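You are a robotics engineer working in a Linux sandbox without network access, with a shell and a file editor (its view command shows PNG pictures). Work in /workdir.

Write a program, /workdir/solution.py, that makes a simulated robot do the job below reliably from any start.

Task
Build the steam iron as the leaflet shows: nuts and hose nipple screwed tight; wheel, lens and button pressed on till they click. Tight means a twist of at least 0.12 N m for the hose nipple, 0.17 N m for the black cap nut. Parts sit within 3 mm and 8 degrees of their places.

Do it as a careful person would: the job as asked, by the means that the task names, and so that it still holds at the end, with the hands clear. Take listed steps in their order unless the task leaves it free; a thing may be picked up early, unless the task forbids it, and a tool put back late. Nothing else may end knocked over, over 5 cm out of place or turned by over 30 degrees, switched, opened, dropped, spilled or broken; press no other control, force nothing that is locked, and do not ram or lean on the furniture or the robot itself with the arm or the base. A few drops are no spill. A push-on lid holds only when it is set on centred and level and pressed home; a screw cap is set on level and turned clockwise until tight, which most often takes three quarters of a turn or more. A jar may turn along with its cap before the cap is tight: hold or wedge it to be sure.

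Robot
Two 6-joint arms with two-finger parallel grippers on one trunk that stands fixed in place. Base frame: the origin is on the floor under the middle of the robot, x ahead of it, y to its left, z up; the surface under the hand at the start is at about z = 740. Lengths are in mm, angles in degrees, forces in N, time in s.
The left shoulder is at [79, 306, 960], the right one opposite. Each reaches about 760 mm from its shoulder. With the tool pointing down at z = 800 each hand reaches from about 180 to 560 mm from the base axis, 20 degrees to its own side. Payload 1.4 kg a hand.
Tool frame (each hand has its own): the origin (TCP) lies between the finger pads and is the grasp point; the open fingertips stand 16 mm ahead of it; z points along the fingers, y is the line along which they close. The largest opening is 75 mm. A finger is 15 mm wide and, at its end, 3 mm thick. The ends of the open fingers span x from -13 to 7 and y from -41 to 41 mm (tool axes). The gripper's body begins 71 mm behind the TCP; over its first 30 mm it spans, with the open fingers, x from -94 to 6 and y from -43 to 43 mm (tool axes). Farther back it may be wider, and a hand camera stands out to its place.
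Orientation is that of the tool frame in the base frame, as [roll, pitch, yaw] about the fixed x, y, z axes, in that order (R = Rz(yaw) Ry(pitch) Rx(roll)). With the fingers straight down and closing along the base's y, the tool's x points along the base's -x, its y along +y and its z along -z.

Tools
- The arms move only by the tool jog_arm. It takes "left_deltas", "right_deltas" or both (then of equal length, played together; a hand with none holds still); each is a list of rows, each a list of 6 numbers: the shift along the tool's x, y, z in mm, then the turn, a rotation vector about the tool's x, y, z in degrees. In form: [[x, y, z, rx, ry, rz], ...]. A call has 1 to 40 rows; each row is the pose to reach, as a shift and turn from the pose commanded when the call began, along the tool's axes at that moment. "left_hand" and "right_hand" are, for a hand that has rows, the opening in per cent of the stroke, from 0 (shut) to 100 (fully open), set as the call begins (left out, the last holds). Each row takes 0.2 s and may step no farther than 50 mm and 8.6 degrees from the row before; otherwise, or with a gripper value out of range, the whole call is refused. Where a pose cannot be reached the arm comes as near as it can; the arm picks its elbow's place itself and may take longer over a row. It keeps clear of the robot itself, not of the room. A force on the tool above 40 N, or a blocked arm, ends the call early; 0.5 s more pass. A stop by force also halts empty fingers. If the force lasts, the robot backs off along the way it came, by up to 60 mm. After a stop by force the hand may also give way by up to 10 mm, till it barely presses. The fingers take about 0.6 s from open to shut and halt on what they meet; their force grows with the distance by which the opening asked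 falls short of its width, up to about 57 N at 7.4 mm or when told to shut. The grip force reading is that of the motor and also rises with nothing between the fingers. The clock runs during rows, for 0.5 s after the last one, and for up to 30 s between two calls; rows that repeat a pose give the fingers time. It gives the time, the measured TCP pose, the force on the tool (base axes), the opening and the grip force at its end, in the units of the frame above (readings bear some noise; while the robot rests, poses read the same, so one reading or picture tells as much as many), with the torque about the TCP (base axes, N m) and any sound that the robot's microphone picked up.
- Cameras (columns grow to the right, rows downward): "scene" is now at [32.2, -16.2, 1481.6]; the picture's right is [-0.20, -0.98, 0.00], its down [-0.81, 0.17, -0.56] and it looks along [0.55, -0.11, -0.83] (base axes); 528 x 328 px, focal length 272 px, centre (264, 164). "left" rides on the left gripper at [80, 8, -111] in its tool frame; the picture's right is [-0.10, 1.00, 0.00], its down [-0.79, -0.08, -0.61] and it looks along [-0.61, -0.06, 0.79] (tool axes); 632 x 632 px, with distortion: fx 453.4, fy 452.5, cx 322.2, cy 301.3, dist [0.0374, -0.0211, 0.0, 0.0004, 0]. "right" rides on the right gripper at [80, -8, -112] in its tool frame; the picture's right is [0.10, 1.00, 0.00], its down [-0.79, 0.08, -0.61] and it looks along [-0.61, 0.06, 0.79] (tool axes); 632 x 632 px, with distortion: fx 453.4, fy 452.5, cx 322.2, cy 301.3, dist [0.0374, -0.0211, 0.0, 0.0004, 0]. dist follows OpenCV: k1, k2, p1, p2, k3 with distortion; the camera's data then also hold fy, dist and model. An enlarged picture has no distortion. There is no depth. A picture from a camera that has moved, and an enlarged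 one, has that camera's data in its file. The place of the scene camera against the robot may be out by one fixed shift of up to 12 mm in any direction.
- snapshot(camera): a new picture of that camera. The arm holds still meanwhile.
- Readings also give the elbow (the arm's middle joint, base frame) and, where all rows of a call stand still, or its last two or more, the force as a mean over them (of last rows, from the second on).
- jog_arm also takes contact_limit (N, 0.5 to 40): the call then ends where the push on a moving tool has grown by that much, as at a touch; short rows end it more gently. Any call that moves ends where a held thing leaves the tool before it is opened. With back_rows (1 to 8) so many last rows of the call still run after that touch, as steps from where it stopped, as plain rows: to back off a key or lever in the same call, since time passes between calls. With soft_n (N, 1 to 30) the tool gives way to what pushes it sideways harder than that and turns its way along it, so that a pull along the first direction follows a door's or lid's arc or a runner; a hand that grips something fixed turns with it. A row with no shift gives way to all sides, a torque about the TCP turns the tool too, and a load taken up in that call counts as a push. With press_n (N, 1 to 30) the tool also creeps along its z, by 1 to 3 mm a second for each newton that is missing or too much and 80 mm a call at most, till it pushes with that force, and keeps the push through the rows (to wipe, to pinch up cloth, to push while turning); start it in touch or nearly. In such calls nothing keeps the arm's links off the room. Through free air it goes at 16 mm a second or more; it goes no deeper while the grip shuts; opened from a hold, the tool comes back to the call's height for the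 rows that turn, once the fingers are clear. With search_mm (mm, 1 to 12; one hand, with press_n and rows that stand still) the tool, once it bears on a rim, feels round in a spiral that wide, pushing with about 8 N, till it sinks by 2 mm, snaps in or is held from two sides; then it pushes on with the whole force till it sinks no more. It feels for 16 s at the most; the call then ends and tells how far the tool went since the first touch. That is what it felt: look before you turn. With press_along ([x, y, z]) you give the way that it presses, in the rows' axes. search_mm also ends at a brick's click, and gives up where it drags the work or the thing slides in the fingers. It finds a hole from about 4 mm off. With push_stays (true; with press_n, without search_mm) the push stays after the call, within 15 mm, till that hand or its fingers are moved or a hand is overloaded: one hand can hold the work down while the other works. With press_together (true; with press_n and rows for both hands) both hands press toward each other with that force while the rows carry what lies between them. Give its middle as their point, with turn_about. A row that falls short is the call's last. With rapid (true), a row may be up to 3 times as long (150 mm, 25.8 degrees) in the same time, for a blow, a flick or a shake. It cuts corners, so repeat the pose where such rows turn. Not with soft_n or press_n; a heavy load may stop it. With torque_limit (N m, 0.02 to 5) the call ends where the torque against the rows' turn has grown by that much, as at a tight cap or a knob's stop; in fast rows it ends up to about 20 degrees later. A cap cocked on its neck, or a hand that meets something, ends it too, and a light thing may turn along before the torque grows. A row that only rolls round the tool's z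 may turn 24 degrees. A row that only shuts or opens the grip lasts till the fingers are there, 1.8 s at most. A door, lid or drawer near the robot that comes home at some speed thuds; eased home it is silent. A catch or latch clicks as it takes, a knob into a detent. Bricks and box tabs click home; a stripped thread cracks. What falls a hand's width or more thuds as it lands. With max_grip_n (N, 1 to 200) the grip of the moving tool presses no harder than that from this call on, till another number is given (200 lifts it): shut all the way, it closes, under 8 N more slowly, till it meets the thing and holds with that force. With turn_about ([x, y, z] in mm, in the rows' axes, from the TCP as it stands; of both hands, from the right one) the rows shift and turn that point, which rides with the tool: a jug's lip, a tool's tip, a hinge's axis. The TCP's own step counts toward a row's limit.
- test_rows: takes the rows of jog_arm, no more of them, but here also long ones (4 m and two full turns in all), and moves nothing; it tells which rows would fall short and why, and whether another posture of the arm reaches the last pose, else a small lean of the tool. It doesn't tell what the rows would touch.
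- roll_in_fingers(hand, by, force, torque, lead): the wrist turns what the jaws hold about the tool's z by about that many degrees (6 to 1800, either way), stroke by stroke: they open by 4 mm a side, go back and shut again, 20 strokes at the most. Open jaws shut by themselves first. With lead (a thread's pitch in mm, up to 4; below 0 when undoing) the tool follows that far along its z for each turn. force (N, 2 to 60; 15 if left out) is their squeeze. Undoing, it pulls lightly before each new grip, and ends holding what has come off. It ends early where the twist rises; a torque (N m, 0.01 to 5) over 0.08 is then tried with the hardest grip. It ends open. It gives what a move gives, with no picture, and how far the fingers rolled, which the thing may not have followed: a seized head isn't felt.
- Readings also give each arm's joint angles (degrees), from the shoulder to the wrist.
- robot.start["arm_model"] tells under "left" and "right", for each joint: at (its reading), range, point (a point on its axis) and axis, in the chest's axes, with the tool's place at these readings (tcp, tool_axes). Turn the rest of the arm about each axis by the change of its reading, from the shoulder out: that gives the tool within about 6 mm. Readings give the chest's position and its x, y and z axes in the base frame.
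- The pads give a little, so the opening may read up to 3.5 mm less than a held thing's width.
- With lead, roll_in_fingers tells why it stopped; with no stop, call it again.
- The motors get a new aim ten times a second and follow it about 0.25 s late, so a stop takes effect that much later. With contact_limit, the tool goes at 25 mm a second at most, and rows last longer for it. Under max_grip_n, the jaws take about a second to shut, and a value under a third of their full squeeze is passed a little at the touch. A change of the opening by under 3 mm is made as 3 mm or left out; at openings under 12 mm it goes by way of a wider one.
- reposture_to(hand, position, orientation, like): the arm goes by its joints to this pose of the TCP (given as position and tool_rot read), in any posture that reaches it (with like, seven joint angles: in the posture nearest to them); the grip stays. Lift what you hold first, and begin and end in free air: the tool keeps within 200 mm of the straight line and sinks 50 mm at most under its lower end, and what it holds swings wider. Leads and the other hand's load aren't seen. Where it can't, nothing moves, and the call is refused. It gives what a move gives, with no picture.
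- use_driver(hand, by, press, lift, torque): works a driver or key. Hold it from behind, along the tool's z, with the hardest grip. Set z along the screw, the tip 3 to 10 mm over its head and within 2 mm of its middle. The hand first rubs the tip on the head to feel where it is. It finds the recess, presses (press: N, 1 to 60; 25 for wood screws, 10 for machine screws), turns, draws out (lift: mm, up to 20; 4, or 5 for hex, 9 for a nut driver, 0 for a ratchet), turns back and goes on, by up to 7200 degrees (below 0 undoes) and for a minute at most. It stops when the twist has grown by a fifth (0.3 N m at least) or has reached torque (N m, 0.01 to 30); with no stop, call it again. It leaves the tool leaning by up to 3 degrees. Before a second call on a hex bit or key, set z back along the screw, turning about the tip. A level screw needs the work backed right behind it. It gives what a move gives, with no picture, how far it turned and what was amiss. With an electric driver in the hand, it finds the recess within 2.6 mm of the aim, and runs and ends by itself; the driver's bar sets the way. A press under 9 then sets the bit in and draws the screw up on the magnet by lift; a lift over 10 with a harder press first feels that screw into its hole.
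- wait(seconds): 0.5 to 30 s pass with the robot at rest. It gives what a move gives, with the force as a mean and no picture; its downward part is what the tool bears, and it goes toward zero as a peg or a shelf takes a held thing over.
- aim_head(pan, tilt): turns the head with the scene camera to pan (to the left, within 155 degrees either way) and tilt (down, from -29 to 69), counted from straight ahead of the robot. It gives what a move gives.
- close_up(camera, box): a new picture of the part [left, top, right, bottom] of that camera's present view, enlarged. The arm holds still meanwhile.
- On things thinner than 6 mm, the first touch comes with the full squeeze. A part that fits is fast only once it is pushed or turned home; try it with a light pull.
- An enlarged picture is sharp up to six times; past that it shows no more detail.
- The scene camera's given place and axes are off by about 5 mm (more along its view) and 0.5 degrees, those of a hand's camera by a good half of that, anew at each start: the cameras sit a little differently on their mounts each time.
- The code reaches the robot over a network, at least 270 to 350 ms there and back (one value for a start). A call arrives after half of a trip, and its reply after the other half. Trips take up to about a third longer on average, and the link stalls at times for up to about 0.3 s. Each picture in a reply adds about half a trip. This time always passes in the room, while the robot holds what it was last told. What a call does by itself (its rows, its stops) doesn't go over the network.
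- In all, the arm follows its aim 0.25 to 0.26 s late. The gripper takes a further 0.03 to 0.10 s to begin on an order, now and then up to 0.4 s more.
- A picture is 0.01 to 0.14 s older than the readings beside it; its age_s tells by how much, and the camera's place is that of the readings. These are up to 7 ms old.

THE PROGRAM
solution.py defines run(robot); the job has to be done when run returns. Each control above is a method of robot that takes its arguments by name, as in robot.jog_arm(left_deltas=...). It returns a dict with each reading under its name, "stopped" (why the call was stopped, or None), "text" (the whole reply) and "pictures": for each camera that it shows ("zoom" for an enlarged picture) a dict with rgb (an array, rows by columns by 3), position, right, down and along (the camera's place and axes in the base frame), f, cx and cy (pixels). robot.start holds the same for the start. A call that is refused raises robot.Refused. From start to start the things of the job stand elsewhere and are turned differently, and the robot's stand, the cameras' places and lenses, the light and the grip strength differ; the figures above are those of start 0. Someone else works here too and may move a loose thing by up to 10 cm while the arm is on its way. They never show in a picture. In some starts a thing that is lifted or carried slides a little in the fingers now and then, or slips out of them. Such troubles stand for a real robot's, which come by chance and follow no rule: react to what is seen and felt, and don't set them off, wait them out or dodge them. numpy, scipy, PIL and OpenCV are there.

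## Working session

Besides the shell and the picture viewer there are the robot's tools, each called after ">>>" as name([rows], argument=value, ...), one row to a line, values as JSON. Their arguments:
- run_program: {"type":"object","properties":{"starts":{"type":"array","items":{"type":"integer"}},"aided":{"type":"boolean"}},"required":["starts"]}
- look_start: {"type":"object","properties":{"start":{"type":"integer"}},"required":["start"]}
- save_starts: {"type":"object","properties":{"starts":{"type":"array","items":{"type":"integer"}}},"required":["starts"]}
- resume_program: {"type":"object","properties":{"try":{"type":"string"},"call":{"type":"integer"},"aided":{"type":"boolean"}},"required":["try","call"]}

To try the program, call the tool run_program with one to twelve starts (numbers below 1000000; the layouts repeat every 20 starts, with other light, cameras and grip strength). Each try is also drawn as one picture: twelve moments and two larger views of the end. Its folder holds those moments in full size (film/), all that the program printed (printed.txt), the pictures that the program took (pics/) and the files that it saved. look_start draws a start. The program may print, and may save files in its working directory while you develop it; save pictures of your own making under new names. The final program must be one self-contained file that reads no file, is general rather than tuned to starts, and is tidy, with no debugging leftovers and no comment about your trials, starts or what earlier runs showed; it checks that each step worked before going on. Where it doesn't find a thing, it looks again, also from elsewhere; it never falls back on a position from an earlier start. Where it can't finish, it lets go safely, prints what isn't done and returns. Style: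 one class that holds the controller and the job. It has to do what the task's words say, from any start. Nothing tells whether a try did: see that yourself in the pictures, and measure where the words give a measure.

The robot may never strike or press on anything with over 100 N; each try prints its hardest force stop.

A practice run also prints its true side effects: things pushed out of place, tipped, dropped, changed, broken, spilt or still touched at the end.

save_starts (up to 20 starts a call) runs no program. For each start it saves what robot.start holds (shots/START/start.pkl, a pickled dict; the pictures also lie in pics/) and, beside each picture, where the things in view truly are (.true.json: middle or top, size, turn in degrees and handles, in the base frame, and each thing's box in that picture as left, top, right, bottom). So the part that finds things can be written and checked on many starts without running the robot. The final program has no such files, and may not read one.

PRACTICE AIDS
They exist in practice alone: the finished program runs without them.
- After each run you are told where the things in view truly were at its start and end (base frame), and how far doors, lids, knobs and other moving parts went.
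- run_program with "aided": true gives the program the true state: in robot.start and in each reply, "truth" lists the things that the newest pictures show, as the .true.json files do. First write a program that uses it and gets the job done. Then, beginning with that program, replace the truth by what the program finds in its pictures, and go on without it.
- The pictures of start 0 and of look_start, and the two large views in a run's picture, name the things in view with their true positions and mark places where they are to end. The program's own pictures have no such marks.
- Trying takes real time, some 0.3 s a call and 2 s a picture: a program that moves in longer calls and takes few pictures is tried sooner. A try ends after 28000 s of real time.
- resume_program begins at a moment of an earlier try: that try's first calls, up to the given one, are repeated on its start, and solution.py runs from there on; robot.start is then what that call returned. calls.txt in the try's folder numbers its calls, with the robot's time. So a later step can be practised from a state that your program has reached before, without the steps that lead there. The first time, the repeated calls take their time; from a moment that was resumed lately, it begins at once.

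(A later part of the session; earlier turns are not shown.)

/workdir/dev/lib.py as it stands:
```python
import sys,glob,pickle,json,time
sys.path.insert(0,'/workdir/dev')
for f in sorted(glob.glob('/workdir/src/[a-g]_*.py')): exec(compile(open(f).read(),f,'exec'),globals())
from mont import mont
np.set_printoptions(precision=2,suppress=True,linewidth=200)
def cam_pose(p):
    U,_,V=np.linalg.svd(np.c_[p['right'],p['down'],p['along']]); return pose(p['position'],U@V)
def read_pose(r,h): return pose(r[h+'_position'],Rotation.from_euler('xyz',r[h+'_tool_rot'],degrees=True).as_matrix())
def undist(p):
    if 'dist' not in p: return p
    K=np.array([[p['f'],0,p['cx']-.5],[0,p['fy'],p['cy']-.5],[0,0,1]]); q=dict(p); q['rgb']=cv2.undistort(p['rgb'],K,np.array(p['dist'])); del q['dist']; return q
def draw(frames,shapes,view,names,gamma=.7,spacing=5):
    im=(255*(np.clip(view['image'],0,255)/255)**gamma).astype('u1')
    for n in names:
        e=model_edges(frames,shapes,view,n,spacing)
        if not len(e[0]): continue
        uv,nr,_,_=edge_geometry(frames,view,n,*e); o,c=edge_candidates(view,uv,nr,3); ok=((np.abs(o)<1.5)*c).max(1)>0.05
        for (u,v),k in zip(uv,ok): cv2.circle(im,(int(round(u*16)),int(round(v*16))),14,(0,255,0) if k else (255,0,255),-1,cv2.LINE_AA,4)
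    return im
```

```bash
cd /workdir && cat src/f_survey.py; ls runs/018_start2 runs/018_start15 | head -80
```

```text
# ----------------------------------------------------------------------------- finding the parts from above

MAP_X, MAP_Y = (150.0, 900.0), (-720.0, 720.0)
LONG = ('soleplate', 'cover', 'plate', 'handle', 'element')

# Ranges of log(red / green), log(blue / green) and log brightness, counted from those of the bench.
COLOURS = {
    'table': ((-0.06, 0.06), (-0.06, 0.08), (-1.0, 0.5)),
    'tray': ((-0.15, 0.06), (0.25, 0.6), (-0.7, 0.6)),
    'steel': ((0.14, 0.28), (0.03, 0.18), (-0.4, 0.9)),
    'white': ((0.12, 0.32), (-0.02, 0.17), (0.5, 2.0)),
    'dark': ((0.12, 0.3), (0.05, 0.24), (-3.0, -0.3)),
    'black': ((-0.08, 0.26), (0.08, 0.45), (-3.0, -0.8)),
    'red': ((1.05, 3.0), (-0.4, 0.5), (-1.5, 0.6)),
    'brown': ((0.55, 1.0), (-0.16, 0.12), (-1.0, 0.2)),
    'copper': ((0.52, 0.8), (-0.4, -0.12), (-0.6, 0.7)),
    'cork': ((0.4, 0.54), (-0.42, -0.22), (-0.3, 0.7)),
    'yellow': ((0.3, 0.6), (-3.5, -1.1), (-0.35, 0.8)),
    'brass': ((0.15, 0.75), (-3.0, -0.5), (-2.0, -0.4)),
    'green': ((-0.8, -0.3), (-0.5, -0.12), (-1.3, 0.3)),
}


def spots(xs, ys, z):
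    return cuboid(xs, ys, (z,))


def halo(r, height):
    """Points beside a round part that is seen from the side of -x."""
    points = circle(r + 3.5, 0, 12)
    points[points[:, 0] > 1, 2] = height
    return np.vstack([points, spots((0,), (-r - 3.5, r + 3.5), height / 2)])


def hull_halo(z):
    return raised(hull_outline(-127, 96, 101, (23, 36, 47, 55, 60, 63, 64, 64, 63, 61, 25)), z)


# Where each part shows which colour; the first colour is the one that is sought.
SWATCHES = {
    'soleplate': {'steel': np.vstack([spots((-25, 0, 25, 50, 80), (-44, 44), 13), spots((-102, -90, 83), (0,), 13),
                                      spots((-70,), (-26, 26), 13)]), 'ground': hull_halo(6)},
    'cover': {'dark': spots((-60, -25, 20, 35, 60, 72), (-14, 14), 45), 'ground': hull_halo(20),
              'steel': np.vstack([spots((-45, -20), (-32, 32), 35), spots((5, 25, 45), (40,), 35), spots((-97, -90), (0,), 35)])},
    'plate': {'dark': np.vstack([spots((-53, -26, 0, 26, 53), (-21, 21), 8), spots((20, 26, 32), (0,), 8)]),
              'ground': np.vstack([spots((-50, 0, 50), (-33, 33), 4), spots((-64, 64), (-20, 20), 4), spots((0, FUSE_X), (0,), 6)])},
    'handle': {'cork': spots((-81, -60, -30, 0, 30, 62), (-8, 8), 22),
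               'ground': np.vstack([spots((-70, -10, 50), (-24, 24), 11), spots((-96, 78), (-8, 8), 11)])},
    'element': {'copper': np.vstack([spots((-40, -10, 20, 45), (-28, 28), 6), spots((-62,), (-19, 19), 6), [(-70, 0, 6)]]),
                'white': spots((68,), (-29, -10, 10, 29), 19), 'ground': spots((-30, 0, 30), (-40, -15, 15, 40), 2)},
    'thermostat': {'green': np.array([(-12, 0, 12), (-9, 8, 12), (-9, -8, 12), (-8, 0, 19), (0, 9, 19), (0, -9, 19)]),
                   'ground': halo(12.5, 19)},
    'wheel': {'steel': circle(6, 14, 6), 'dark': circle(12.5, 14, 8), 'ground': halo(15.5, 13)},
    'post': {'black': cuboid((-7,), (-4, 4), (6, 18, 30, 39)), 'dark': circle(6, 45, 6), 'ground': halo(8.5, 45)},
    'nut': {'dark': np.vstack([circle(7, 18, 6), [(0, 0, 18)]]), 'black': spots((-10,), (-4, 4), 7), 'ground': halo(11.2, 16)},
    'nipple': {'brass': np.vstack([circle(7.5, 12, 6), [(-10, 0, 6), (-5, 0, 18)]]), 'ground': halo(10.2, 29)},
    'spacer': {'white': circle(5.8, 15.5, 8), 'ground': halo(8, 15.5)},
    'lens': {'yellow': circle(3.5, 13, 6), 'ground': halo(7, 12)},
    'button': {'red': circle(4, 13, 6), 'ground': halo(7.7, 12)},
    'fuse': {'brown': cuboid((-5.3,), (-2, 2), (8, 12)), 'steel': circle(2, 21, 4), 'ground': halo(6, 21)},
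    'washer': {'steel': circle(6.5, 2.6, 10), 'ground': circle(14, 0, 12)},
}


def camera_pose(picture):
    u, _, v = np.linalg.svd(np.c_[picture['right'], picture['down'], picture['along']])
    return pose(picture['position'], u @ v)


def map_points(rows, columns, z=TRAY_FLOOR):
    return np.stack(np.broadcast_arrays(MAP_X[1] - rows, MAP_Y[1] - columns, z), -1)


def table_map(pictures, camera):
    """Joins a camera's pictures to a view straight down, a pixel to a mm at the trays' floor, and gives its camera."""
    eye = camera[:3, 3]
    floor = map_points(*np.mgrid[:MAP_X[1] - MAP_X[0], :MAP_Y[1] - MAP_Y[0]])
    total, weights = np.zeros(floor.shape, np.float32), np.full(floor.shape[:2], 1e-6, np.float32)
    for picture in pictures:
        local = apply(inverse(camera), floor)
        uv = local[..., :2] / local[..., 2:].clip(1) * picture['f'] + [picture['cx'] - 0.5, picture['cy'] - 0.5]
        weight = np.minimum(uv, picture['rgb'].shape[1::-1] - uv - 1).min(2).clip(0, 30)
        total += weight[..., None] * sample(np.asarray(picture['rgb'], np.float32), uv)
        weights += weight
    picture = {'rgb': total / weights[..., None], 'f': eye[2] - TRAY_FLOOR, 'cx': MAP_Y[1] - eye[1] + 0.5,
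               'cy': MAP_X[1] - eye[0] + 0.5}
    return dict(make_view(picture, 'map'), seen=weights > 3), pose(eye, np.array([[0, -1, 0], [-1, 0, 0], [0, 0, -1.0]]))


def colour_maps(image):
    """How well each pixel fits each colour, from 0 to 1."""
    logs = np.log(image + 4)
    tone = np.dstack([logs[..., 0] - logs[..., 1], logs[..., 2] - logs[..., 1], logs.mean(2)])
    tone -= np.median(tone[(tone[..., 0] < -0.1) & (tone[..., 1] < tone[..., 0] + 0.33) & (tone[..., 2] > 3)], 0)

    def match(ranges):
        miss = [np.maximum(np.maximum(low - tone[..., k], tone[..., k] - high), 0) / soft
                for k, ((low, high), soft) in enumerate(zip(ranges, (0.04, 0.05, 0.12)))]
        return np.exp(-sum(m * m for m in miss))

    def smooth(values):
        return cv2.GaussianBlur(cv2.resize(values, None, fx=0.1, fy=0.1, interpolation=cv2.INTER_AREA), (0, 0), 2.5)

    ground = np.maximum(match(COLOURS['table']), match(COLOURS['tray']))
    tone[..., 2] -= cv2.resize(smooth(ground * (tone[..., 2] - 0.05)) / (smooth(ground) + 0.02), ground.shape[::-1])
    maps = {name: match(ranges) for name, ranges in COLOURS.items()}
    return dict(maps, ground=np.maximum(maps['table'], maps['tray']))


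def likely_poses(view, camera, colours, kind, z, allowed, count):
    """The best poses, with their scores, at which a part's swatches lie on their colours."""
    swatches = SWATCHES[kind]
    key, points = next(iter(swatches.items()))
    stride, size = (4, 41) if kind in LONG else (1, 7)
    near = cv2.blur(colours[key] * allowed, (size * (2 if kind == 'element' else 1),) * 2) > 0.08
    rows, columns = (stride * k for k in np.nonzero((near & allowed)[::stride, ::stride]))
    if not len(rows):
        return []
    eye = camera[:3, 3]
    places = eye + (map_points(rows, columns) - eye) * (eye[2] - z - points[0, 2]) / (eye[2] - TRAY_FLOOR)
    places[:, 2] = z
    away = np.arctan2(places[:, 1] - eye[1], places[:, 0] - eye[0])
    yaws = [np.full(len(places), a) for a in np.radians(np.arange(0, 360, 6))] if kind in LONG else [away]
    scores = np.ones((len(yaws), len(places)))
    for score, yaw in zip(scores, yaws):
        for colour, points in swatches.items():
            keep = np.flatnonzero(score > 0.15)
            turned = np.exp(1j * yaw[keep])[:, None] * (points[:, 0] + 1j * points[:, 1])
            world = places[keep, None] + np.stack(np.broadcast_arrays(turned.real, turned.imag, points[:, 2]), -1)
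            uv = project(view, camera, world)[0].round().astype(int).clip(0, np.array(allowed.shape[::-1]) - 1)
            score[keep] *= 0.05 + 0.95 * colours[colour][uv[..., 1], uv[..., 0]].mean(1)
    found = []
    while len(found) < count and scores.max() > 0.15:
        k, i = np.unravel_index(scores.argmax(), scores.shape)
        found.append((scores[k, i], level(places[i], yaws[k][i])))
        alike = np.abs(wrap(np.array(yaws) - yaws[k][i])) < 1.0
        scores[alike & (np.linalg.norm(places - places[i], axis=1) < (40 if kind in LONG else 15))] = 0
    return found


def refined(view, camera, kind, T, score, fitted):
    """Fits a part, with what is fitted to it, to the map; gives the score with the edges' say, and the pose."""
    frames = {'map': (None, camera), kind: (None, T), **{name: (kind, place) for name, place in fitted.items()}}
    shapes = {name: SHAPES[kind_of(name)] for name in [kind, *fitted]}
    sights, doubt = [(view, name) for name in shapes], spread(5, 5, 0, 0, 0, 4) if kind in LONG else spread(3, 3, 0, 0, 0, 0)
    frames, support, _ = fit(frames, shapes, sights, {kind: doubt}, [(view, list(shapes))])
    shares, counts = np.transpose(support)
    return score * (shares @ counts) / max(counts.sum(), 1), frames[kind][1]


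def lies_on(mask, points):
    rows, columns = (np.array([MAP_X[1], MAP_Y[1]]) - points[:, :2]).astype(int).T
    return 0 <= min(rows.min(), columns.min()) and rows.max() < len(mask) and columns.max() < mask.shape[1] and mask[rows, columns].all()


def paint(mask, view, camera, T, shape, value, corner=0):
    """Sets the pixels that a body takes up, in a mask that begins at a corner of the view."""
    for corners in shape['hulls']:
        uv = project(view, camera, apply(T, corners))[0] - corner
        cv2.fillConvexPoly(mask, cv2.convexHull(uv.clip(-9999, 9999).round().astype(np.int32)), value)


def blobs(mask, closing, least):
    """The outlines of the large patches of a mask."""
    mask = cv2.morphologyEx(mask.astype(np.uint8), cv2.MORPH_OPEN, np.ones((3, 3), np.uint8))
    mask = cv2.morphologyEx(mask, cv2.MORPH_CLOSE, np.ones((closing, closing), np.uint8))
    outlines = cv2.findContours(mask, cv2.RETR_EXTERNAL, cv2.CHAIN_APPROX_NONE)[0]
    return [outline[:, 0] for outline in outlines if cv2.contourArea(outline) > least]


TRAY = make_shape(hulls=[cuboid((s * 152, s * 160), (-133, 133), (0, 16)) for s in (1, -1)]
                  + [cuboid((-160, 160), (s * 125, s * 133), (0, 16)) for s in (1, -1)])
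RIB_HEIGHT = 8.0
RIB = make_shape(hulls=[cuboid((-12, 12), (-4, 4), (-RIB_HEIGHT, 0))])
LEAFLET = make_shape(hulls=[np.vstack([spots((0, 193), (-215, 215), 0), spots((96,), (-215, 215), 266)])])


def find_trays(colours, eye):
    """The trays' poses, with x along their longer side."""
    poses = []
    for outline in blobs(colours['tray'] > 0.6, 5, 35000):
        corners = map_points(*cv2.boxPoints(cv2.minAreaRect(outline)).T[::-1])
        corners = eye + (corners - eye) * (eye[2] - TRAY_RIM + 4) / (eye[2] - TRAY_FLOOR)
        side = max(corners[1] - corners[0], corners[2] - corners[1], key=np.linalg.norm)
        poses.append(level([*corners.mean(0)[:2], TABLE], np.arctan2(side[1], side[0])))
    return poses


def near_edge(outline):
    """The middle and the direction, away from the robot, of a patch's edge on the robot's side."""
    lowest = np.zeros(outline[:, 0].max() + 1)
    np.maximum.at(lowest, outline[:, 0], outline[:, 1])
    columns = np.flatnonzero(lowest > np.median(lowest[lowest > 0]) - 45)
    points = map_points(lowest[columns], columns)[:, :2]
    dx, dy, x, y = cv2.fitLine(points.astype(np.float32), cv2.DIST_WELSCH, 0, 0.01, 0.01).ravel()
    middle = np.mean(points[[0, -1], 1])
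    return level((x + (middle - y) * dx / dy, middle, TABLE), np.arctan(-dx / dy))
runs/018_start15:
calls.txt
exam01.pkl
exam02.pkl
exam03.pkl
exam04.pkl
exam05.pkl
exam06.pkl
exam07.pkl
exam08.pkl
film
film.png
log.txt
look001.jpg
look001.pkl
look002.jpg
look002.pkl
look003.jpg
look003.pkl
look004.jpg
look004.pkl
look005.jpg
look005.pkl
look006.jpg
look006.pkl
look007.jpg
look007.pkl
look008.jpg
look008.pkl
look009.jpg
look009.pkl
look010.jpg
look010.pkl
look011.jpg
look011.pkl
look012.jpg
look012.pkl
look013.jpg
look013.pkl
look014.jpg
look014.pkl
look015.jpg
look015.pkl
look016.jpg
look016.pkl
look017.jpg
look017.pkl
look018.jpg
look018.pkl
look019.jpg
look019.pkl
look020.jpg
look020.pkl
look021.jpg
look021.pkl
look022.jpg
look022.pkl
look023.jpg
look023.pkl
look024.jpg
look024.pkl
look025.jpg
look025.pkl
pics
printed.txt
solution.py
state_00_c114.pkl
state_00_c152.pkl
state_00_c200.pkl
state_00_c247.pkl
state_00_c54.pkl

runs/018_start2:
calls.txt
exam01.pkl
exam02.pkl
exam03.pkl
exam04.pkl
exam05.pkl
exam06.pkl
```

```bash
cd /workdir && cat dev/replay.py; cat dev/m.sh; ls runs/018_start2/*.pkl | grep exam; ls runs/018_start2/pics | head; for s in 2 15; do echo == $s; grep -v "   drive\|  look\|load moved\|   text\|survey" runs/018_start$s/log.txt | cut -c1-260; done
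```

```text
from lib import *
def load(run,s,k):
    d=f'/workdir/runs/{int(run):03d}_start{s}'; L=pickle.load(open(f'{d}/look{int(k):03d}.pkl','rb'))
    files=[f for f in sorted(glob.glob(d+'/pics/*.png'),key=lambda f:int(f.split('/')[-1].split('_')[0])) if not f.split('/')[-1].startswith('000_')]
    V=[make_view(dict(src,rgb=cv2.imread(files[src['index']])[...,::-1]),fr) for src,fr in L['views']]
    shapes={n:SHAPES[kind_of(n)] for n in L['names']}; shapes[L['hand']]=gripper_shape(round(L['width']))
    return dict(L,V=V,shapes=shapes,sights=[(V[i],n) for i,n in L['sights']],searches=[(V[i],n) for i,n in L['searches']])
def refit(L): return fit(L['frames'],L['shapes'],L['sights'],L['free'],L['searches'])
def tile(L,frames): 
    ims=[draw(frames,L['shapes'],v,[n for w,n in L['sights'] if w is v]) for v in L['V']]
    return np.hstack([np.pad(i,((0,max(632-i.shape[0],0)),(0,0),(0,0)))[:632] for i in ims])
def deg(g): return np.r_[g[:3],np.degrees(g[3:])]
if __name__=='__main__':
    ims=[];lab=[]
    for a in sys.argv[3:]:
        run,s,ks=a.split(':')
        for k in ks.split(','):
            L=load(run,s,k); t=time.time(); fr,su,_=refit(L); h=L['hand']
            print(s,k,'%.1fs'%(time.time()-t),deg(gap(L['frames'][h][1],fr[h][1])),' '.join('%s:%.2f/%d'%(n[:4],a,c) for (v,n),(a,c) in zip(L['sights'],su) if c>8))
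            ims.append(tile(L,fr)); lab.append(f'{s}:{k}')
    mont(ims,int(sys.argv[2]),'/tmp/a.png',float(sys.argv[1]),lab)
#!/bin/bash
timeout 550 python3 /workdir/dev/mock.py "$@" 2>&1 | awk '/^==/{printf "\n%s ",$0;next} /way/{printf "%s:%s ",$2,$4;next} /witness|near/{next} {sub(/^ +/,""); printf "[%s] ",$0}' | cut -c1-2500; echo
runs/018_start2/exam01.pkl
runs/018_start2/exam02.pkl
runs/018_start2/exam03.pkl
runs/018_start2/exam04.pkl
runs/018_start2/exam05.pkl
runs/018_start2/exam06.pkl
runs/018_start2/exam07.pkl
runs/018_start2/exam08.pkl
runs/018_start2/exam09.pkl
runs/018_start2/exam10.pkl
runs/018_start2/exam11.pkl
runs/018_start2/exam12.pkl
runs/018_start2/exam13.pkl
runs/018_start2/exam14.pkl
runs/018_start2/exam15.pkl
runs/018_start2/exam16.pkl
runs/018_start2/exam17.pkl
runs/018_start2/exam18.pkl
runs/018_start2/exam19.pkl
000_left.json
000_left.png
000_right.json
000_right.png
000_scene.json
000_scene.png
005_scene.json
005_scene.png
006_zoom.json
006_zoom.png
== 2
  10.6 c16 station cost 153.70 39.62
  10.6 c16 station [469.11 138.49] -44.23 -> [368.1   99.37] -135.38 edge 273.20 15.30
  10.6 c16 shift 5.47 left 6 30
  80.6 c35 DROP TEST nut 15 0.06 left 0
 110.0 c58    truly [([354.0, 442.0, 753.0], 0, 75.0, [744.0, 762.0]), ([341.0, 393.0, 753.0], 0, 86.0, [744.0, 762.0])]
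 125.4 c62 examine nut 16 [(np.float64(0.63), 0, True), (np.float64(0.61), 180, True), (np.float64(0.58), 0, False), (np.float64(0.58), 1, False), (np.float64(0.51), 163, False), (np.float64(0.51), 162, False)] [[ -0.    -0.     1.  ]
 [360.56 465.58 744.01]]
 125.4 c62    truly [([354.0, 442.0, 753.0], 0, 75.0, [744.0, 762.0]), ([341.0, 393.0, 753.0], 0, 86.0, [744.0, 762.0])]
 125.4 c65 RECOVERED nut 16
 125.4 c65    truly [([354.0, 442.0, 753.0], 0, 75.0, [744.0, 762.0]), ([341.0, 393.0, 753.0], 0, 86.0, [744.0, 762.0])]
 125.4 c65 DROP TEST post 10 0.14 right 0
 169.0 c90    truly [([364.0, -83.0, 766.0], 0, -92.0, [744.0, 789.0]), ([362.0, -105.0, 766.0], 0, -110.0, [744.0, 789.0])]
 187.3 c94 examine post 11 [(np.float64(0.49), 0, True), (np.float64(0.45), 2, False), (np.float64(0.45), 2, False), (np.float64(0.43), 2, False), (np.float64(0.43), 2, False), (np.float64(0.37), 90, True)] [[  0.     0.     1.  ]
 [362.05 -87.06 744.  ]]
 187.3 c94    truly [([364.0, -83.0, 766.0], 0, -92.0, [744.0, 789.0]), ([362.0, -105.0, 766.0], 0, -110.0, [744.0, 789.0])]
 187.3 c97 RECOVERED post 11
 187.3 c97    truly [([364.0, -83.0, 766.0], 0, -92.0, [744.0, 789.0]), ([362.0, -105.0, 766.0], 0, -110.0, [744.0, 789.0])]
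 187.3 c97 DROP TEST thermostat 3 5.78 left 6
 227.3 c121    truly [([642.0, 297.0, 753.0], 90, -41.0, [735.0, 770.0]), ([407.0, 367.0, 751.0], 0, 86.0, [744.0, 758.0])]
 238.5 c135 search thermostat 3 [(np.float64(0.21), [652.0, 317.0, 746.0]), (np.float64(0.19), [649.0, 314.0, 751.0]), (np.float64(0.19), [648.0, 317.0, 756.0]), (np.float64(0.18), [642.0, 312.0, 761.0]), (np.float64(0.2), [648.0, 313.0, 751.0])]
 253.7 c139 examine thermostat 3 [(np.float64(0.64), 90, True), (np.float64(0.64), 90, True), (np.float64(0.63), 90, True), (np.float64(0.63), 90, True), (np.float64(0.6), 91, False), (np.float64(0.45), 133, False)] [[  0.66   0.75  -0.  ]
 [636.57 300.47 752.44]]
 253.7 c139    truly [([642.0, 297.0, 753.0], 90, -41.0, [735.0, 770.0]), ([407.0, 367.0, 751.0], 0, 86.0, [744.0, 758.0])]
 253.7 c142 upright thermostat 3 3 22.95 left 35.99 90.00 [515.69 171.25 752.45]
 315.5 c164 examine thermostat 3 [(np.float64(0.59), 90, True), (np.float64(0.58), 90, True), (np.float64(0.56), 90, True), (np.float64(0.56), 90, True), (np.float64(0.54), 93, False), (np.float64(0.54), 90, False)] [[ -0.27  -0.96  -0.  ]
 [518.79 181.41 752.45]]
 315.5 c164    truly [([507.0, 139.0, 753.0], 90, 165.0, [735.0, 770.0]), ([407.0, 367.0, 751.0], 0, 86.0, [744.0, 758.0])]
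 315.5 c167 upright thermostat 3 29 4.61 left 36.01 13.84 [444.74 240.   742.98]
 377.4 c189 examine thermostat 3 [(np.float64(0.69), 0, True), (np.float64(0.62), 0, False), (np.float64(0.55), 179, False), (np.float64(0.53), 159, False), (np.float64(0.52), 163, False), (np.float64(0.49), 152, False)] [[ -0.     0.     1.  ]
 [446.13 241.71 740.  ]]
 377.4 c189    truly [([440.0, 220.0, 763.0], 0, -49.0, [740.0, 785.0]), ([407.0, 367.0, 751.0], 0, 86.0, [744.0, 758.0])]
 377.4 c192 RECOVERED thermostat 3
 377.4 c192    truly [([440.0, 220.0, 763.0], 0, -49.0, [740.0, 785.0]), ([407.0, 367.0, 751.0], 0, 86.0, [744.0, 758.0])]
 377.4 c192 DROP TEST spacer 4 0.17 left 0
 417.6 c215    truly [([39.0, -105.0, 148.0], 90, 87.0, [138.0, 158.0]), ([356.0, 542.0, 752.0], 0, -94.0, [744.0, 760.0])]
 428.6 c229 search spacer 5 [(np.float64(0.34), [352.0, 8.0, 760.0]), (np.float64(0.22), [296.0, 42.0, 761.0]), (np.float64(0.22), [338.0, 5.0, 761.0]), (np.float64(0.22), [327.0, 15.0, 761.0]), (np.float64(0.22), [317.0, 24.0, 761.0])]
 444.9 c233 examine spacer 5 [(np.float64(0.31), 82, False), (np.float64(0.27), 57, False), (np.float64(0.27), 39, False), (np.float64(0.25), 0, True), (np.float64(0.24), 34, False), (np.float64(0.23), 90, True)] [[ -0.67  -0.73   0.14]
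 [353.42   0.89 746.48]]
 444.9 c233    truly [([356.0, 542.0, 752.0], 0, -94.0, [744.0, 760.0])]
 454.6 c237 examine spacer 5 [(np.float64(0.21), 90, True), (np.float64(0.2), 90, True), (np.float64(0.19), 97, False), (np.float64(0.18), 90, True), (np.float64(0.17), 90, True), (np.float64(0.17), 90, True)] [[  0.61   0.79  -0.  ]
 [274.97  49.68 760.6 ]]
 454.6 c237    truly [([356.0, 542.0, 752.0], 0, -94.0, [744.0, 760.0])]
 465.7 c241 examine spacer 5 [(np.float64(0.25), 90, True), (np.float64(0.23), 69, False), (np.float64(0.23), 90, True), (np.float64(0.22), 90, True), (np.float64(0.21), 0, True), (np.float64(0.19), 72, False)] [[ -0.89   0.47   0.  ]
 [331.4   17.92 760.6 ]]
 465.7 c241    truly [([39.0, -105.0, 148.0], 90, 87.0, [138.0, 158.0]), ([356.0, 542.0, 752.0], 0, -94.0, [744.0, 760.0])]
 475.0 c244 search spacer 5 [(np.float64(0.31), [673.0, -68.0, 824.0]), (np.float64(0.49), [669.0, -66.0, 821.0]), (np.float64(0.5), [671.0, -69.0, 815.0]), (np.float64(0.51), [667.0, -68.0, 812.0]), (np.float64(0.44), [669.0, -71.0, 806.0])]
 481.2 c248 examine spacer 5 [(np.float64(0.3), 28, False), (np.float64(0.3), 20, False), (np.float64(0.29), 83, False), (np.float64(0.27), 64, False), (np.float64(0.26), 15, False), (np.float64(0.25), 71, False)] [[  0.47   0.02   0.88]
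 [647.85 -33.59 817.92]]
 481.2 c248    truly [([356.0, 542.0, 752.0], 0, -94.0, [744.0, 760.0])]
 488.1 c252 examine spacer 5 [(np.float64(0.29), 29, False), (np.float64(0.28), 29, False), (np.float64(0.28), 76, False), (np.float64(0.28), 82, False), (np.float64(0.27), 20, False), (np.float64(0.26), 64, False)] [[  0.49   0.01   0.87]
 [649.2  -33.05 818.75]]
 488.1 c252    truly [([356.0, 542.0, 752.0], 0, -94.0, [744.0, 760.0])]
 494.7 c256 examine spacer 5 [(np.float64(0.31), 23, False), (np.float64(0.31), 24, False), (np.float64(0.31), 28, False), (np.float64(0.3), 18, False), (np.float64(0.29), 76, False), (np.float64(0.27), 101, False)] [[  0.38   0.04   0.92]
 [700.26 -56.26 814.02]]
 494.7 c256    truly [([356.0, 542.0, 752.0], 0, -94.0, [744.0, 760.0])]
 502.8 c259 search spacer 5 [(np.float64(0.28), [667.0, -63.0, 823.0]), (np.float64(0.41), [672.0, -70.0, 824.0]), (np.float64(0.06), [674.0, -46.0, 830.0]), (np.float64(0.48), [672.0, -72.0, 818.0]), (np.float64(0.44), [668.0, -55.0, 814.0])]
 508.6 c263 examine spacer 5 [(np.float64(0.31), 24, False), (np.float64(0.3), 26, False), (np.float64(0.3), 25, False), (np.float64(0.29), 29, False), (np.float64(0.28), 18, False), (np.float64(0.25), 90, True)] [[  0.41   0.01   0.91]
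 [654.09 -35.62 816.79]]
 508.6 c263    truly [([356.0, 542.0, 752.0], 0, -94.0, [744.0, 760.0])]
 516.0 c267 examine spacer 5 [(np.float64(0.3), 21, False), (np.float64(0.29), 24, False), (np.float64(0.28), 16, False), (np.float64(0.26), 78, False), (np.float64(0.26), 90, True), (np.float64(0.25), 103, False)] [[  0.35   0.11   0.93]
 [655.78 -38.32 811.08]]
 516.0 c267    truly [([356.0, 542.0, 752.0], 0, -94.0, [744.0, 760.0])]
 523.2 c271 examine spacer 5 [(np.float64(0.31), 22, False), (np.float64(0.29), 23, False), (np.float64(0.28), 21, False), (np.float64(0.27), 77, False), (np.float64(0.26), 27, False), (np.float64(0.26), 90, True)] [[  0.38  -0.05   0.92]
 [700.35 -57.03 813.55]]
 523.2 c271    truly [([356.0, 542.0, 752.0], 0, -94.0, [744.0, 760.0])]
 531.5 c274 search spacer 5 [(np.float64(0.58), [655.0, -60.0, 793.0]), (np.float64(0.58), [656.0, -61.0, 790.0]), (np.float64(0.64), [647.0, -58.0, 790.0]), (np.float64(0.67), [653.0, -74.0, 788.0]), (np.float64(0.7), [648.0, -59.0, 784.0])]
 537.9 c278 examine spacer 5 [(np.float64(0.23), 0, True), (np.float64(0.22), 90, True), (np.float64(0.21), 72, False), (np.float64(0.19), 68, False), (np.float64(0.19), 90, True), (np.float64(0.19), 24, False)] [[  0.     0.     1.  ]
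 [641.26 -55.74 776.58]]
 537.9 c278    truly [([356.0, 542.0, 752.0], 0, -94.0, [744.0, 760.0])]
 546.1 c282 examine spacer 5 [(np.float64(0.3), 82, False), (np.float64(0.29), 90, True), (np.float64(0.28), 21, False), (np.float64(0.26), 21, False), (np.float64(0.26), 20, False), (np.float64(0.25), 90, True)] [[ -0.25  -0.96   0.15]
 [667.63 -57.9  784.34]]
 546.1 c282    truly [([356.0, 542.0, 752.0], 0, -94.0, [744.0, 760.0])]
 555.6 c286 examine spacer 5 [(np.float64(0.25), 69, False), (np.float64(0.22), 0, True), (np.float64(0.21), 90, True), (np.float64(0.21), 90, True), (np.float64(0.2), 90, True), (np.float64(0.19), 90, True)] [[ -0.63  -0.69   0.36]
 [656.93 -49.36 781.59]]
 555.6 c286    truly [([356.0, 542.0, 752.0], 0, -94.0, [744.0, 760.0])]
 566.0 c289 search spacer 5 [(np.float64(0.5), [403.0, 397.0, 764.0]), (np.float64(0.43), [405.0, 399.0, 764.0]), (np.float64(0.07), [557.0, 424.0, 767.0]), (np.float64(0.07), [556.0, 424.0, 767.0]), (np.float64(0.07), [534.0, 426.0, 767.0])]
 572.3 c293 examine spacer 5 [(np.float64(0.5), 27, False), (np.float64(0.46), 0, True), (np.float64(0.46), 43, False), (np.float64(0.42), 41, False), (np.float64(0.4), 49, False), (np.float64(0.36), 37, False)] [[ -0.45   0.07   0.89]
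 [410.82 383.85 765.29]]
 572.3 c293    truly [([356.0, 542.0, 752.0], 0, -94.0, [744.0, 760.0])]
 572.3 c296 upright spacer 5 27 1.27 left 3.06 10.61 [451.01 421.01 745.47]
 592.6 c302 SETBACK the spacer was missed
 595.1 c304 DROP TEST nipple 9 0.08 right 0
 630.5 c329    truly [([379.0, -75.0, 761.0], 43, 95.0, [742.0, 781.0])]
 642.1 c343 search nipple 9 [(np.float64(0.63), [392.0, -56.0, 749.0]), (np.float64(0.26), [578.0, -225.0, 795.0]), (np.float64(-0.06), [410.0, 453.0, 756.0]), (np.float64(0.24), [604.0, -240.0, 761.0]), (np.float64(0.46), [389.0, -56.0, 753.0])]
 658.4 c347 examine nipple 9 [(np.float64(0.51), 148, False), (np.float64(0.51), 152, False), (np.float64(0.48), 155, False), (np.float64(0.39), 59, False), (np.float64(0.35), 90, True), (np.float64(0.34), 90, True)] [[  0.45   0.27  -0.85]
 [382.12 -60.46 761.54]]
 658.4 c347    truly [([379.0, -75.0, 761.0], 43, 95.0, [742.0, 781.0])]
 658.4 c350 upright nipple 9 26 21.95 left 30.22 90.00 [483.7  163.81 750.09]
 680.1 c356 SETBACK the nipple is not seen where it was
== 15
  10.3 c12 station cost 35.80 28.29
  10.3 c12 station [360.62 -35.26] -64.79 -> [306.75  59.7 ] -90.15 edge 191.58 16.09
  10.3 c12 shift 4.32 left 6 30
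  77.5 c32 DROP TEST post 10 0.48 right 1
 114.2 c54    truly [([230.0, 22.0, 748.0], 90, 175.0, [738.0, 759.0]), ([284.0, -280.0, 766.0], 0, -88.0, [744.0, 789.0])]
 123.3 c64 search post 11 [(np.float64(0.62), [221.0, -8.0, 748.0]), (np.float64(-0.06), [447.0, -381.0, 795.0]), (np.float64(-0.05), [472.0, -346.0, 795.0]), (np.float64(-0.03), [470.0, -295.0, 795.0]), (np.float64(0.03), [342.0, 329.0, 759.0])]
 136.2 c68 examine post 11 [(np.float64(0.6), 90, True), (np.float64(0.6), 90, True), (np.float64(0.6), 90, True), (np.float64(0.55), 84, False), (np.float64(0.55), 87, False), (np.float64(0.43), 55, False)] [[  0.1    1.    -0.  ]
 [220.71 -12.6  748.45]]
 136.2 c68    truly [([230.0, 22.0, 748.0], 90, 175.0, [738.0, 759.0]), ([284.0, -280.0, 766.0], 0, -88.0, [744.0, 789.0])]
 136.2 c71 upright post 11 13 6.42 left 42.00 4.75 [390.93 -58.38 740.7 ]
 196.3 c93 examine post 11 [(np.float64(0.68), 0, True), (np.float64(0.62), 1, False), (np.float64(0.62), 0, False), (np.float64(0.61), 0, False), (np.float64(0.61), 1, False), (np.float64(0.56), 2, False)] [[ -0.     0.     1.  ]
 [388.9  -54.49 739.99]]
 196.3 c93    truly [([401.0, -48.0, 762.0], 0, -103.0, [740.0, 785.0]), ([284.0, -280.0, 766.0], 0, -88.0, [744.0, 789.0])]
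 196.3 c96 RECOVERED post 11
 196.3 c96    truly [([401.0, -48.0, 762.0], 0, -103.0, [740.0, 785.0]), ([284.0, -280.0, 766.0], 0, -88.0, [744.0, 789.0])]
 196.3 c96 DROP TEST plate 1 0.70 left 20
 232.6 c114    truly [([332.0, 178.0, 763.0], 5, -91.0, [754.0, 772.0])]
 241.2 c124 search plate 1 [(np.float64(0.6), [329.0, 171.0, 752.0]), (np.float64(0.4), [332.0, 184.0, 744.0]), (np.float64(-0.01), [460.0, -329.0, 792.0]), (np.float64(0.0), [457.0, -290.0, 786.0]), (np.float64(-0.03), [484.0, 394.0, 765.0])]
 259.5 c128 examine plate 1 [(np.float64(0.71), 0, np.True_), (np.float64(0.71), 0, np.True_), (np.float64(0.69), 5, np.False_), (np.float64(0.69), 4, np.False_), (np.float64(0.69), 5, np.False_), (np.float64(0.69), 5, np.False_)] [[ -0.     0.     1.  ]
 [327.43 171.67 752.33]]
 259.5 c128    truly [([332.0, 178.0, 763.0], 5, -91.0, [754.0, 772.0])]
 259.5 c131 RECOVERED plate 1
 259.5 c131    truly [([332.0, 178.0, 763.0], 5, -91.0, [754.0, 772.0])]
 259.5 c131 DROP TEST handle 12 0.70 right 18
 309.7 c152    truly [([353.0, -154.0, 767.0], 10, -83.0, [740.0, 795.0])]
 325.5 c156 examine handle 12 [(np.float64(0.73), 170, False), (np.float64(0.65), 20, np.False_), (np.float64(0.64), 13, np.False_), (np.float64(0.63), 18, np.False_), (np.float64(0.63), 0, np.True_), (np.float64(0.63), 9, np.False_)] [[   0.01   -0.17   -0.98
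 [ 345.03 -152.44  772.73]]
 325.5 c156    truly [([353.0, -154.0, 767.0], 10, -83.0, [740.0, 795.0])]
 325.5 c159 upright handle 12 142 10.13 right 49.63 56.48 [451.16 -36.57 794.24]
 389.4 c176 examine handle 12 [(np.float64(0.53), 152, False), (np.float64(0.5), 97, False), (np.float64(0.46), 28, np.False_), (np.float64(0.45), 28, np.False_), (np.float64(0.45), 28, np.False_), (np.float64(0.45), 28, np.False_)] [[  0.47  -0.05  -0.88]
 [449.09 -28.6  761.  ]]
 389.4 c176    truly [([456.0, -71.0, 754.0], 90, -98.0, [740.0, 768.0])]
 389.4 c179 upright handle 12 57 inf
 389.4 c179 SETBACK the handle cannot be picked up where it lies
 406.7 c181 DROP TEST button 17 0.24 left 0
 438.5 c200    truly []
 451.4 c204 examine button 17 [(np.float64(0.53), 90, True), (np.float64(0.53), 90, True), (np.float64(0.53), 90, True), (np.float64(0.52), 90, True), (np.float64(0.52), 90, True), (np.float64(0.52), 90, True)] [[  0.33   0.94   0.  ]
 [282.06 280.48 751.69]]
 451.4 c204    truly []
 451.4 c207 upright button 17 19 5.01 left 23.98 23.37 [448.18 271.82 749.64]
 499.9 c224 examine button 17 [(np.float64(0.63), 0, True), (np.float64(0.57), 180, True), (np.float64(0.56), 0, False), (np.float64(0.56), 1, False), (np.float64(0.56), 1, False), (np.float64(0.55), 0, False)] [[ -0.    -0.     1.  ]
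 [447.69 270.8  743.99]]
 499.9 c224    truly [([454.0, 281.0, 750.0], 0, -48.0, [744.0, 757.0])]
 499.9 c227 RECOVERED button 17
 499.9 c227    truly [([454.0, 281.0, 750.0], 0, -48.0, [744.0, 757.0])]
 499.9 c227 DROP TEST nut 15 0.50 left 1
 542.9 c247    truly [([248.0, 354.0, 753.0], 0, 95.0, [744.0, 762.0]), ([233.0, 192.0, 752.0], 90, 92.0, [738.0, 766.0])]
 556.1 c251 examine nut 16 [(np.float64(0.52), 90, True), (np.float64(0.51), 90, True), (np.float64(0.51), 90, True), (np.float64(0.51), 90, True), (np.float64(0.5), 90, True), (np.float64(0.43), 90, True)] [[  1.     0.05   0.  ]
 [217.81 184.36 751.19]]
 556.1 c251    truly [([248.0, 354.0, 753.0], 0, 95.0, [744.0, 762.0]), ([233.0, 192.0, 752.0], 90, 92.0, [738.0, 766.0])]
 556.1 c254 upright nut 16 0 inf
 556.1 c254 SETBACK the nut cannot be picked up where it lies
```

```bash
cd /workdir && cat src/b_shapes.py src/d_gripper.py; cat src/g_plan.py
```

```text
# ----------------------------------------------------------------------------- shapes

def line_samples(a, b):
    count = max(int(np.linalg.norm(b - a) / 0.7 + 0.37), 1)
    return a + np.outer((np.arange(count) + 0.5) / count, b - a), np.tile(unit(b - a), (count, 1))


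def make_shape(points=(), directions=(), cones=(), hulls=()):
    """Edge samples, cone pieces (for contours), convex solids (for hiding and clearance) and points on their edges."""
    solids, skin = [], [np.zeros((0, 3))]
    for corners in hulls:
        hull = ConvexHull(corners)
        planes = np.unique(hull.equations.round(5), axis=0)
        centre = (np.min(corners, 0) + np.max(corners, 0)) / 2
        solids.append((planes[:, :3], planes[:, 3], centre, np.linalg.norm(corners - centre, axis=1).max()))
        for face, others, plane in zip(hull.simplices, hull.neighbors, hull.equations):
            for k in np.flatnonzero(hull.equations[others, :3] @ plane[:3] < 0.999):
                a, b = corners[np.delete(face, k)]
                skin.append(np.linspace(a, b, int(np.linalg.norm(b - a) / 4) + 2))
    skin = np.vstack(skin)
    return {'points': np.reshape(points, (-1, 3)), 'directions': np.reshape(directions, (-1, 3)), 'cones': list(cones),
            'solids': solids, 'hulls': list(hulls), 'skin': skin[np.unique(np.round(skin / 3), axis=0, return_index=True)[1]], 'margin': 0.6}


def join(*shapes, margin=0.6):
    joined = {key: np.vstack([s[key] for s in shapes]) for key in ('points', 'directions', 'skin')}
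    return dict(joined, margin=margin, **{key: [x for s in shapes for x in s[key]] for key in ('cones', 'solids', 'hulls')})


def wire(corners, closed=False):
    corners = np.asarray(corners, float)
    ends = np.roll(corners, -1, 0) if closed else corners[1:]
    lines = [line_samples(a, b) for a, b in zip(corners, ends)]
    return make_shape(*(np.vstack([line[k] for line in lines]) for k in (0, 1)))


def circle(r, z, count, x=0.0, y=0.0):
    angle = np.arange(count) * 2 * np.pi / count
    return np.c_[x + r * np.cos(angle), y + r * np.sin(angle), np.full(count, z)]


def ring(r, z, x=0.0, y=0.0):
    count = 24 + 12 * int(r / 1.9 + 0.37)
    return make_shape(circle(r, z, count, x, y), np.cross(UP, circle(1, 0, count)))


def lathe(profile, x=0.0, y=0.0, creases=None):
    """A turned piece from its (radius, height) profile; creases picks the corners that show as rings."""
    rings = [ring(*profile[k], x, y) for k in (range(len(profile)) if creases is None else creases)]
    walls = [(a, b) for a, b in zip(profile, profile[1:]) if b[1] - a[1] > 0.3]
    return join(*rings, make_shape(cones=[(pose((x, y, 0)), a, b) for a, b in walls],
                                   hulls=[np.vstack([circle(*a, 20, x, y), circle(*b, 20, x, y)]) for a, b in walls]))


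def rod(a, b, r):
    a, b = np.asarray(a, float), np.asarray(b, float)
    axis, length = unit(b - a), np.linalg.norm(b - a)
    T = pose(a, np.c_[UP, np.cross(axis, UP), axis])
    return make_shape(cones=[(T, (r, 0), (r, length))],
                      hulls=[apply(T, np.vstack([circle(r, 0, 12), circle(r, length, 12)]))])


def raised(outline, z):
    return np.c_[outline, np.full(len(outline), z)]


def mirrored(half):
    """A closed outline from its half with y >= 0."""
    return np.array(list(half) + [(x, -y) for x, y in half[::-1] if y > 0], float)


def slab(outline, z0, z1, foot=True, uprights=()):
    top, bottom = raised(outline, z1), raised(outline, z0)
    return join(wire(top, True), *([wire(bottom, True)] if foot else []),
                *(wire([bottom[k], top[k]]) for k in uprights), make_shape(hulls=[np.vstack([top, bottom])]))


def block(x0, x1, half, z0, z1, foot=True):
    return slab(mirrored([(x0, half), (x1, half)]), z0, z1, foot, range(4))


def bar(x0, x1, half, height, radius):
    """A box with rounded edges, of which only the contours show."""
    low, high = np.array([x0, -half, 0]) + radius, np.array([x1, half, height]) - radius
    corners = np.array([(x, y, z) for z in (low[2], high[2])
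                        for x, y in ((low[0], low[1]), (high[0], low[1]), (high[0], high[1]), (low[0], high[1]))])
    rods = [rod(corners[k], corners[k // 4 * 4 + (k + 1) % 4], radius) for k in range(8)]
    uprights = [lathe([(radius, low[2]), (radius, high[2])], x, y, ()) for x, y, _ in corners[:4]]
    ball = radius * unit(np.array([(x, y, z) for x in (-1, 0, 1) for y in (-1, 0, 1) for z in (-1, 0, 1)], float))
    return make_shape(cones=join(*rods, *uprights)['cones'], hulls=[(corners[:, None] + ball).reshape(-1, 3)])


# ----------------------------------------------------------------------------- the gripper (tool frame)

def finger_outline(width):
    """The contours of both fingers as their own camera sees them."""
    fingers = []
    for s in (1, -1):
        outer = [(6.5, s * (width / 2 + y), z) for y, z in ((22.2, -48), (14.7, -30), (7.2, -12), (5.1, 0), (2.5, 14.5))]
        inner = [(x, s * width / 2, z) for x, z in ((6.5, 14.5), (-4.5, 15.5), (-14, 6), (-22, -5), (-30, -18), (-39, -32))]
        fingers.append(wire(outer + inner))
    return join(*fingers)


def cuboid(xs, ys, zs):
    return np.array([(x, y, z) for x in xs for y in ys for z in zs], float)


@functools.lru_cache(None)
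def gripper_shape(width, flare=0.0):
    """The solids of fingers, carriage, body, wrist and camera, grown by flare times their distance from the pads."""
    sections = ((15.5, -5, 2.5), (0, -18, 5.2), (-12, -26, 7.3), (-50, -56, 23), (-66, -94, 23))
    hulls = [np.vstack([cuboid((x, 6.5), (s * width / 2, s * (width / 2 + y)), (z,)) for z, x, y in pair])
             for s in (1, -1) for pair in zip(sections, sections[1:])]
    hulls += [cuboid((-94, 6.5), (-width / 2 - 10, width / 2 + 10), (-63, -75)), cuboid((-94, 6.5), (-44, 44), (-71, -101)),
              np.vstack([circle(35, z, 10, -HAND[0]) for z in (-101, -270)]),
              cuboid((-15, 85), (-15, 15), (-114, -140)), cuboid((67, 108), (-23, 23), (-100, -142))]
    hulls = [corners + np.sign(corners - corners.mean(0)) * flare * np.clip(-corners[:, 2:], 0, 110) for corners in hulls]
    return dict(make_shape(hulls=hulls), skin=np.vstack(hulls), margin=1.0)


def fingertips(width):
    return np.vstack(gripper_shape(round(width))['hulls'][0:8:4])


# ----------------------------------------------------------------------------- the job and the ways to hold its parts

IRON = 'soleplate'

# In the leaflet's order: part, its seat on the soleplate, the height at which its foot meets its guide, how it ends.
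STEPS = (
    ('element', (0, 0, SOLE_TOP), PAD_TOP, 'lay'),
    ('plate', (0, 0, PAD_TOP), STUD_TOP, 'slide'),
    ('fuse', (FUSE_X, 0, PAD_TOP), PLATE_TOP, 'push'),
    ('thermostat', (0, 0, PAD_TOP), PLATE_TOP, 'lay'),
    ('spacer', (-STUD_X, 0, PLATE_TOP), STUD_TOP, 'slide'),
    ('spacer', (STUD_X, 0, PLATE_TOP), STUD_TOP, 'slide'),
    ('cover', (0, 0, STRIP_TOP - 45.3), STUD_TOP - 33, 'slide'),
    ('wheel', (0, 0, STRIP_TOP + 1), PAD_TOP + 45, 'snap'),
    ('lens', (LENS_X, 0, STRIP_TOP), STRIP_TOP + 6, 'snap'),
    ('nipple', (*STUB, STRIP_TOP), STRIP_TOP + 9.2, 'screw'),
    ('post', (-STUD_X, 0, STRIP_TOP), STUD_TOP, 'slide'),
    ('post', (STUD_X, 0, STRIP_TOP), STUD_TOP, 'slide'),
    ('handle', (0, 0, POST_TOP), STUD_TOP, 'slide'),
    ('washer', (-STUD_X, 0, HANDLE_TOP), STUD_TOP, 'slide'),
    ('washer', (STUD_X, 0, HANDLE_TOP), STUD_TOP, 'slide'),
    ('nut', (-STUD_X, 0, HANDLE_TOP + 2.8), STUD_TOP, 'screw'),
    ('nut', (STUD_X, 0, HANDLE_TOP + 2.8), STUD_TOP, 'screw'),
    ('button', (BUTTON_X, 0, HANDLE_TOP), HANDLE_TOP + 6, 'snap'),
)
KINDS = [step[0] for step in STEPS]
TIGHT = {'nipple': 0.12, 'nut': 0.17}

# The parts whose seat moves with another part than the soleplate.
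GUIDES = {'fuse': 'plate', 'thermostat': 'plate', 'wheel': 'thermostat', 'lens': 'cover', 'nipple': 'cover', 'button': 'handle'}

# Where a part is gripped: x, y and the height of the fingertips; the tool's yaws in the part's frame; the width held.
GRIPS = {
    'soleplate': [((x, 0, z), range(0, 360, 15), 5.8) for x in (-STUD_X, STUD_X) for z in (70, 100, 131)],
    'element': [((68, 21, 11), (90,), 15.8), ((68, -21, 11), (-90,), 15.8), ((68, 0, 5), (0, 180), 66)],
    'plate': [((x, 0, 2), (0, 180), 51.7) for x in (-32, 0, 32)],
    'cover': [((x, 0, 37.5), (0, 180), 37.7) for x in (-25, 0, 25)] + [((*STUB, 46.5), (-78, -64, -50, 102, 116, 130), 7.7)],
    'handle': [((x, 0, 6), (0, 180), 27.8) for x in (-25, 0, 25)],
    'fuse': [((0, 0, 11), (0,), 11.6)],
    'thermostat': [((0, 0, 26), (0,), 9), ((0, 0, 38), (0,), 6)],
    'spacer': [((0, 0, 5), (0,), 16)],
    'wheel': [((0, 0, 4), (0,), 31)],
    'lens': [((0, 0, 3), (0,), 14)],
    'nipple': [((0, 0, 2.5), (0,), 20.2)],
    'post': [((0, 0, 20), (0,), 16.9)],
    'washer': [((0, 0, -3), (0,), 18.6)],
    'nut': [((0, 0, 3), (0,), 22.4)],
    'button': [((0, 0, 3), (0,), 15.4)],
}
TILTS = (0, -13, 13, -24, 24, 35, 44, 50, 55)
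PAD = np.array([0.0, 0.0, 9.0])
# The gripper is taken to be larger by this share of the distance from its pads, since its angle is not exact.
FLARE = 0.04
WORKROOM = make_shape(hulls=[cuboid((-120, 100), (-60, 60), (0, 220))])
ROBOT = make_shape(hulls=[cuboid((100, 172), (-450, 450), (TABLE, 925))])


def kind_of(name):
    return name.split()[0]


def names_of(kind):
    return ['%s %d' % (kind, index) for index, other in enumerate(KINDS) if other == kind]


@functools.lru_cache(None)
def holds(kind):
    """The tool poses in a part's frame by which it can be held: with widths, costs and whether they hold it firmly."""
    found = []
    for ((x, y, z), yaws, width), tilt in itertools.product(GRIPS[kind], TILTS):
        for yaw in np.radians(yaws):
            T = tool_pose((0, 0, 0), yaw, np.radians(tilt)) @ pose(-PAD)
            tip = apply(T, fingertips(0))[:, 2].min()
            cost, firm = (tilt / 20) ** 2 + (width < 8) + 5 * (width > 60), abs(y) < 25
            if kind == IRON:
                cost, firm = cost + 8 * np.cos(yaw) ** 2 + z / 60, abs(np.cos(yaw)) < 0.4 and z < 120
            elif not firm:
                cost += 12 * abs(np.sin(yaw - np.radians(116)))
            elif kind != 'element':
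                cost += abs(x) / 50
            found.append((pose((x, y, z - tip)) @ T, width, cost + 4 * (not firm), firm))
    return [np.array(column) for column in zip(*found)]


# The hold by which the element's loop points straight ahead, and where a part lies when the loop draws it.
RAKE = np.abs(holds('element')[0][:, 0, 2] + np.sin(np.radians(44))).argmin()
LOOP_X, LOOP_SLACK = -40.5, 11.3


def spins(kind):
    """The turns about its axis that leave a part the same."""
    return np.array([level((0, 0, 0), yaw) for yaw in np.radians([0] if kind in LONG else range(0, 360, 15))])


def solid_world(bodies):
    """Joins (shape, pose) pairs to one shape in their common frame."""
    solids = [(normals @ T[:3, :3].T, offsets - normals @ T[:3, :3].T @ T[:3, 3], apply(T, centre), radius)
              for shape, T in bodies for normals, offsets, centre, radius in shape['solids']]
    return {'skin': np.vstack([apply(T, shape['skin']) for shape, T in bodies]), 'solids': solids}


def distance(solids, points, limit):
    """How far points stay outside of convex solids, up to limit; negative within them."""
    if len(points):
        centres, radii = (np.array([solid[k] for solid in solids]) for k in (2, 3))
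        near = cdist(centres, points) < radii[:, None] + limit
        for k in np.flatnonzero(near.any(1)):
            limit = min(limit, (points[near[k]] @ solids[k][0].T + solids[k][1]).max(1).min())
    return limit


def clearance(shape, T, world, limit):
    points, skin = apply(T, shape['skin']), world['skin']
    skin = skin[((skin > points.min(0) - limit) & (skin < points.max(0) + limit)).all(1)]
    return distance(world['solids'], points, distance(shape['solids'], apply(inverse(T), skin), limit))


def crowding(T, width, world, floor):
    """What it costs to have the gripper this near to other things and its body this near to the floor."""
    for flare, cost in ((FLARE, 0), (0, 4)):
        shape = gripper_shape(round(width), flare)
        if apply(T, shape['skin'][shape['skin'][:, 2] < -30])[:, 2].min() > floor + 10 - 100 * flare:
            room = clearance(shape, T, world, 6.0)
            if room > 0.8:
                return cost + 3 * (1 - room / 6) ** 2
    return np.inf


def opening_for(width, room):
    return min(width + 2 * room, 75.0)


@functools.lru_cache(None)
def built_before(index):
    return solid_world([(SHAPES[IRON], np.eye(4))] + [(SHAPES[step[0]], pose(step[1])) for step in STEPS[:index]])


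def seating(index, T, width):
    """What it costs in a step to have the tool at T on the soleplate, and how far above T it lets go."""
    _, seat, entry, ending = STEPS[index]
    best = (np.inf, 0)
    for drop in (0, 5, 10, 20, 30, 42) if ending == 'slide' else (0,):
        if drop / 12 < best[0] and drop <= max(entry - seat[2] - 7, 0):
            best = min(best, (drop / 12 + crowding(lifted(T, drop), opening_for(width, 3), built_before(index), 0), drop))
    return best


@functools.lru_cache(None)
def seatings(index):
    """For a step, by hold and spin: the tool's pose on the soleplate and its cost."""
    kind, seat = STEPS[index][:2]
    grips, widths, _, firm = holds(kind)
    tools = pose(seat) @ spins(kind) @ grips[:, None]
    costs = [[seating(index, T, width)[0] if able else np.inf for T in row] for row, width, able in zip(tools, widths, firm)]
    return tools, np.array(costs)


def carried_doubt(grip, doubt):
    """A covariance about the pads, in the tool's axes, as one of the part that is held by this grip."""
    R, p = grip[:3, :3], apply(grip, PAD)
    move = np.block([[R, np.cross(p, R.T).T], [np.zeros((3, 3)), R]])
    return move @ doubt @ move.T


def longest_run(flags):
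    """The slice of the longest stretch of true flags."""
    edges = np.flatnonzero(np.diff(np.r_[0, flags, 0])).reshape(-1, 2)
    return slice(*max(edges, key=np.ptp, default=(0, 0)))
```

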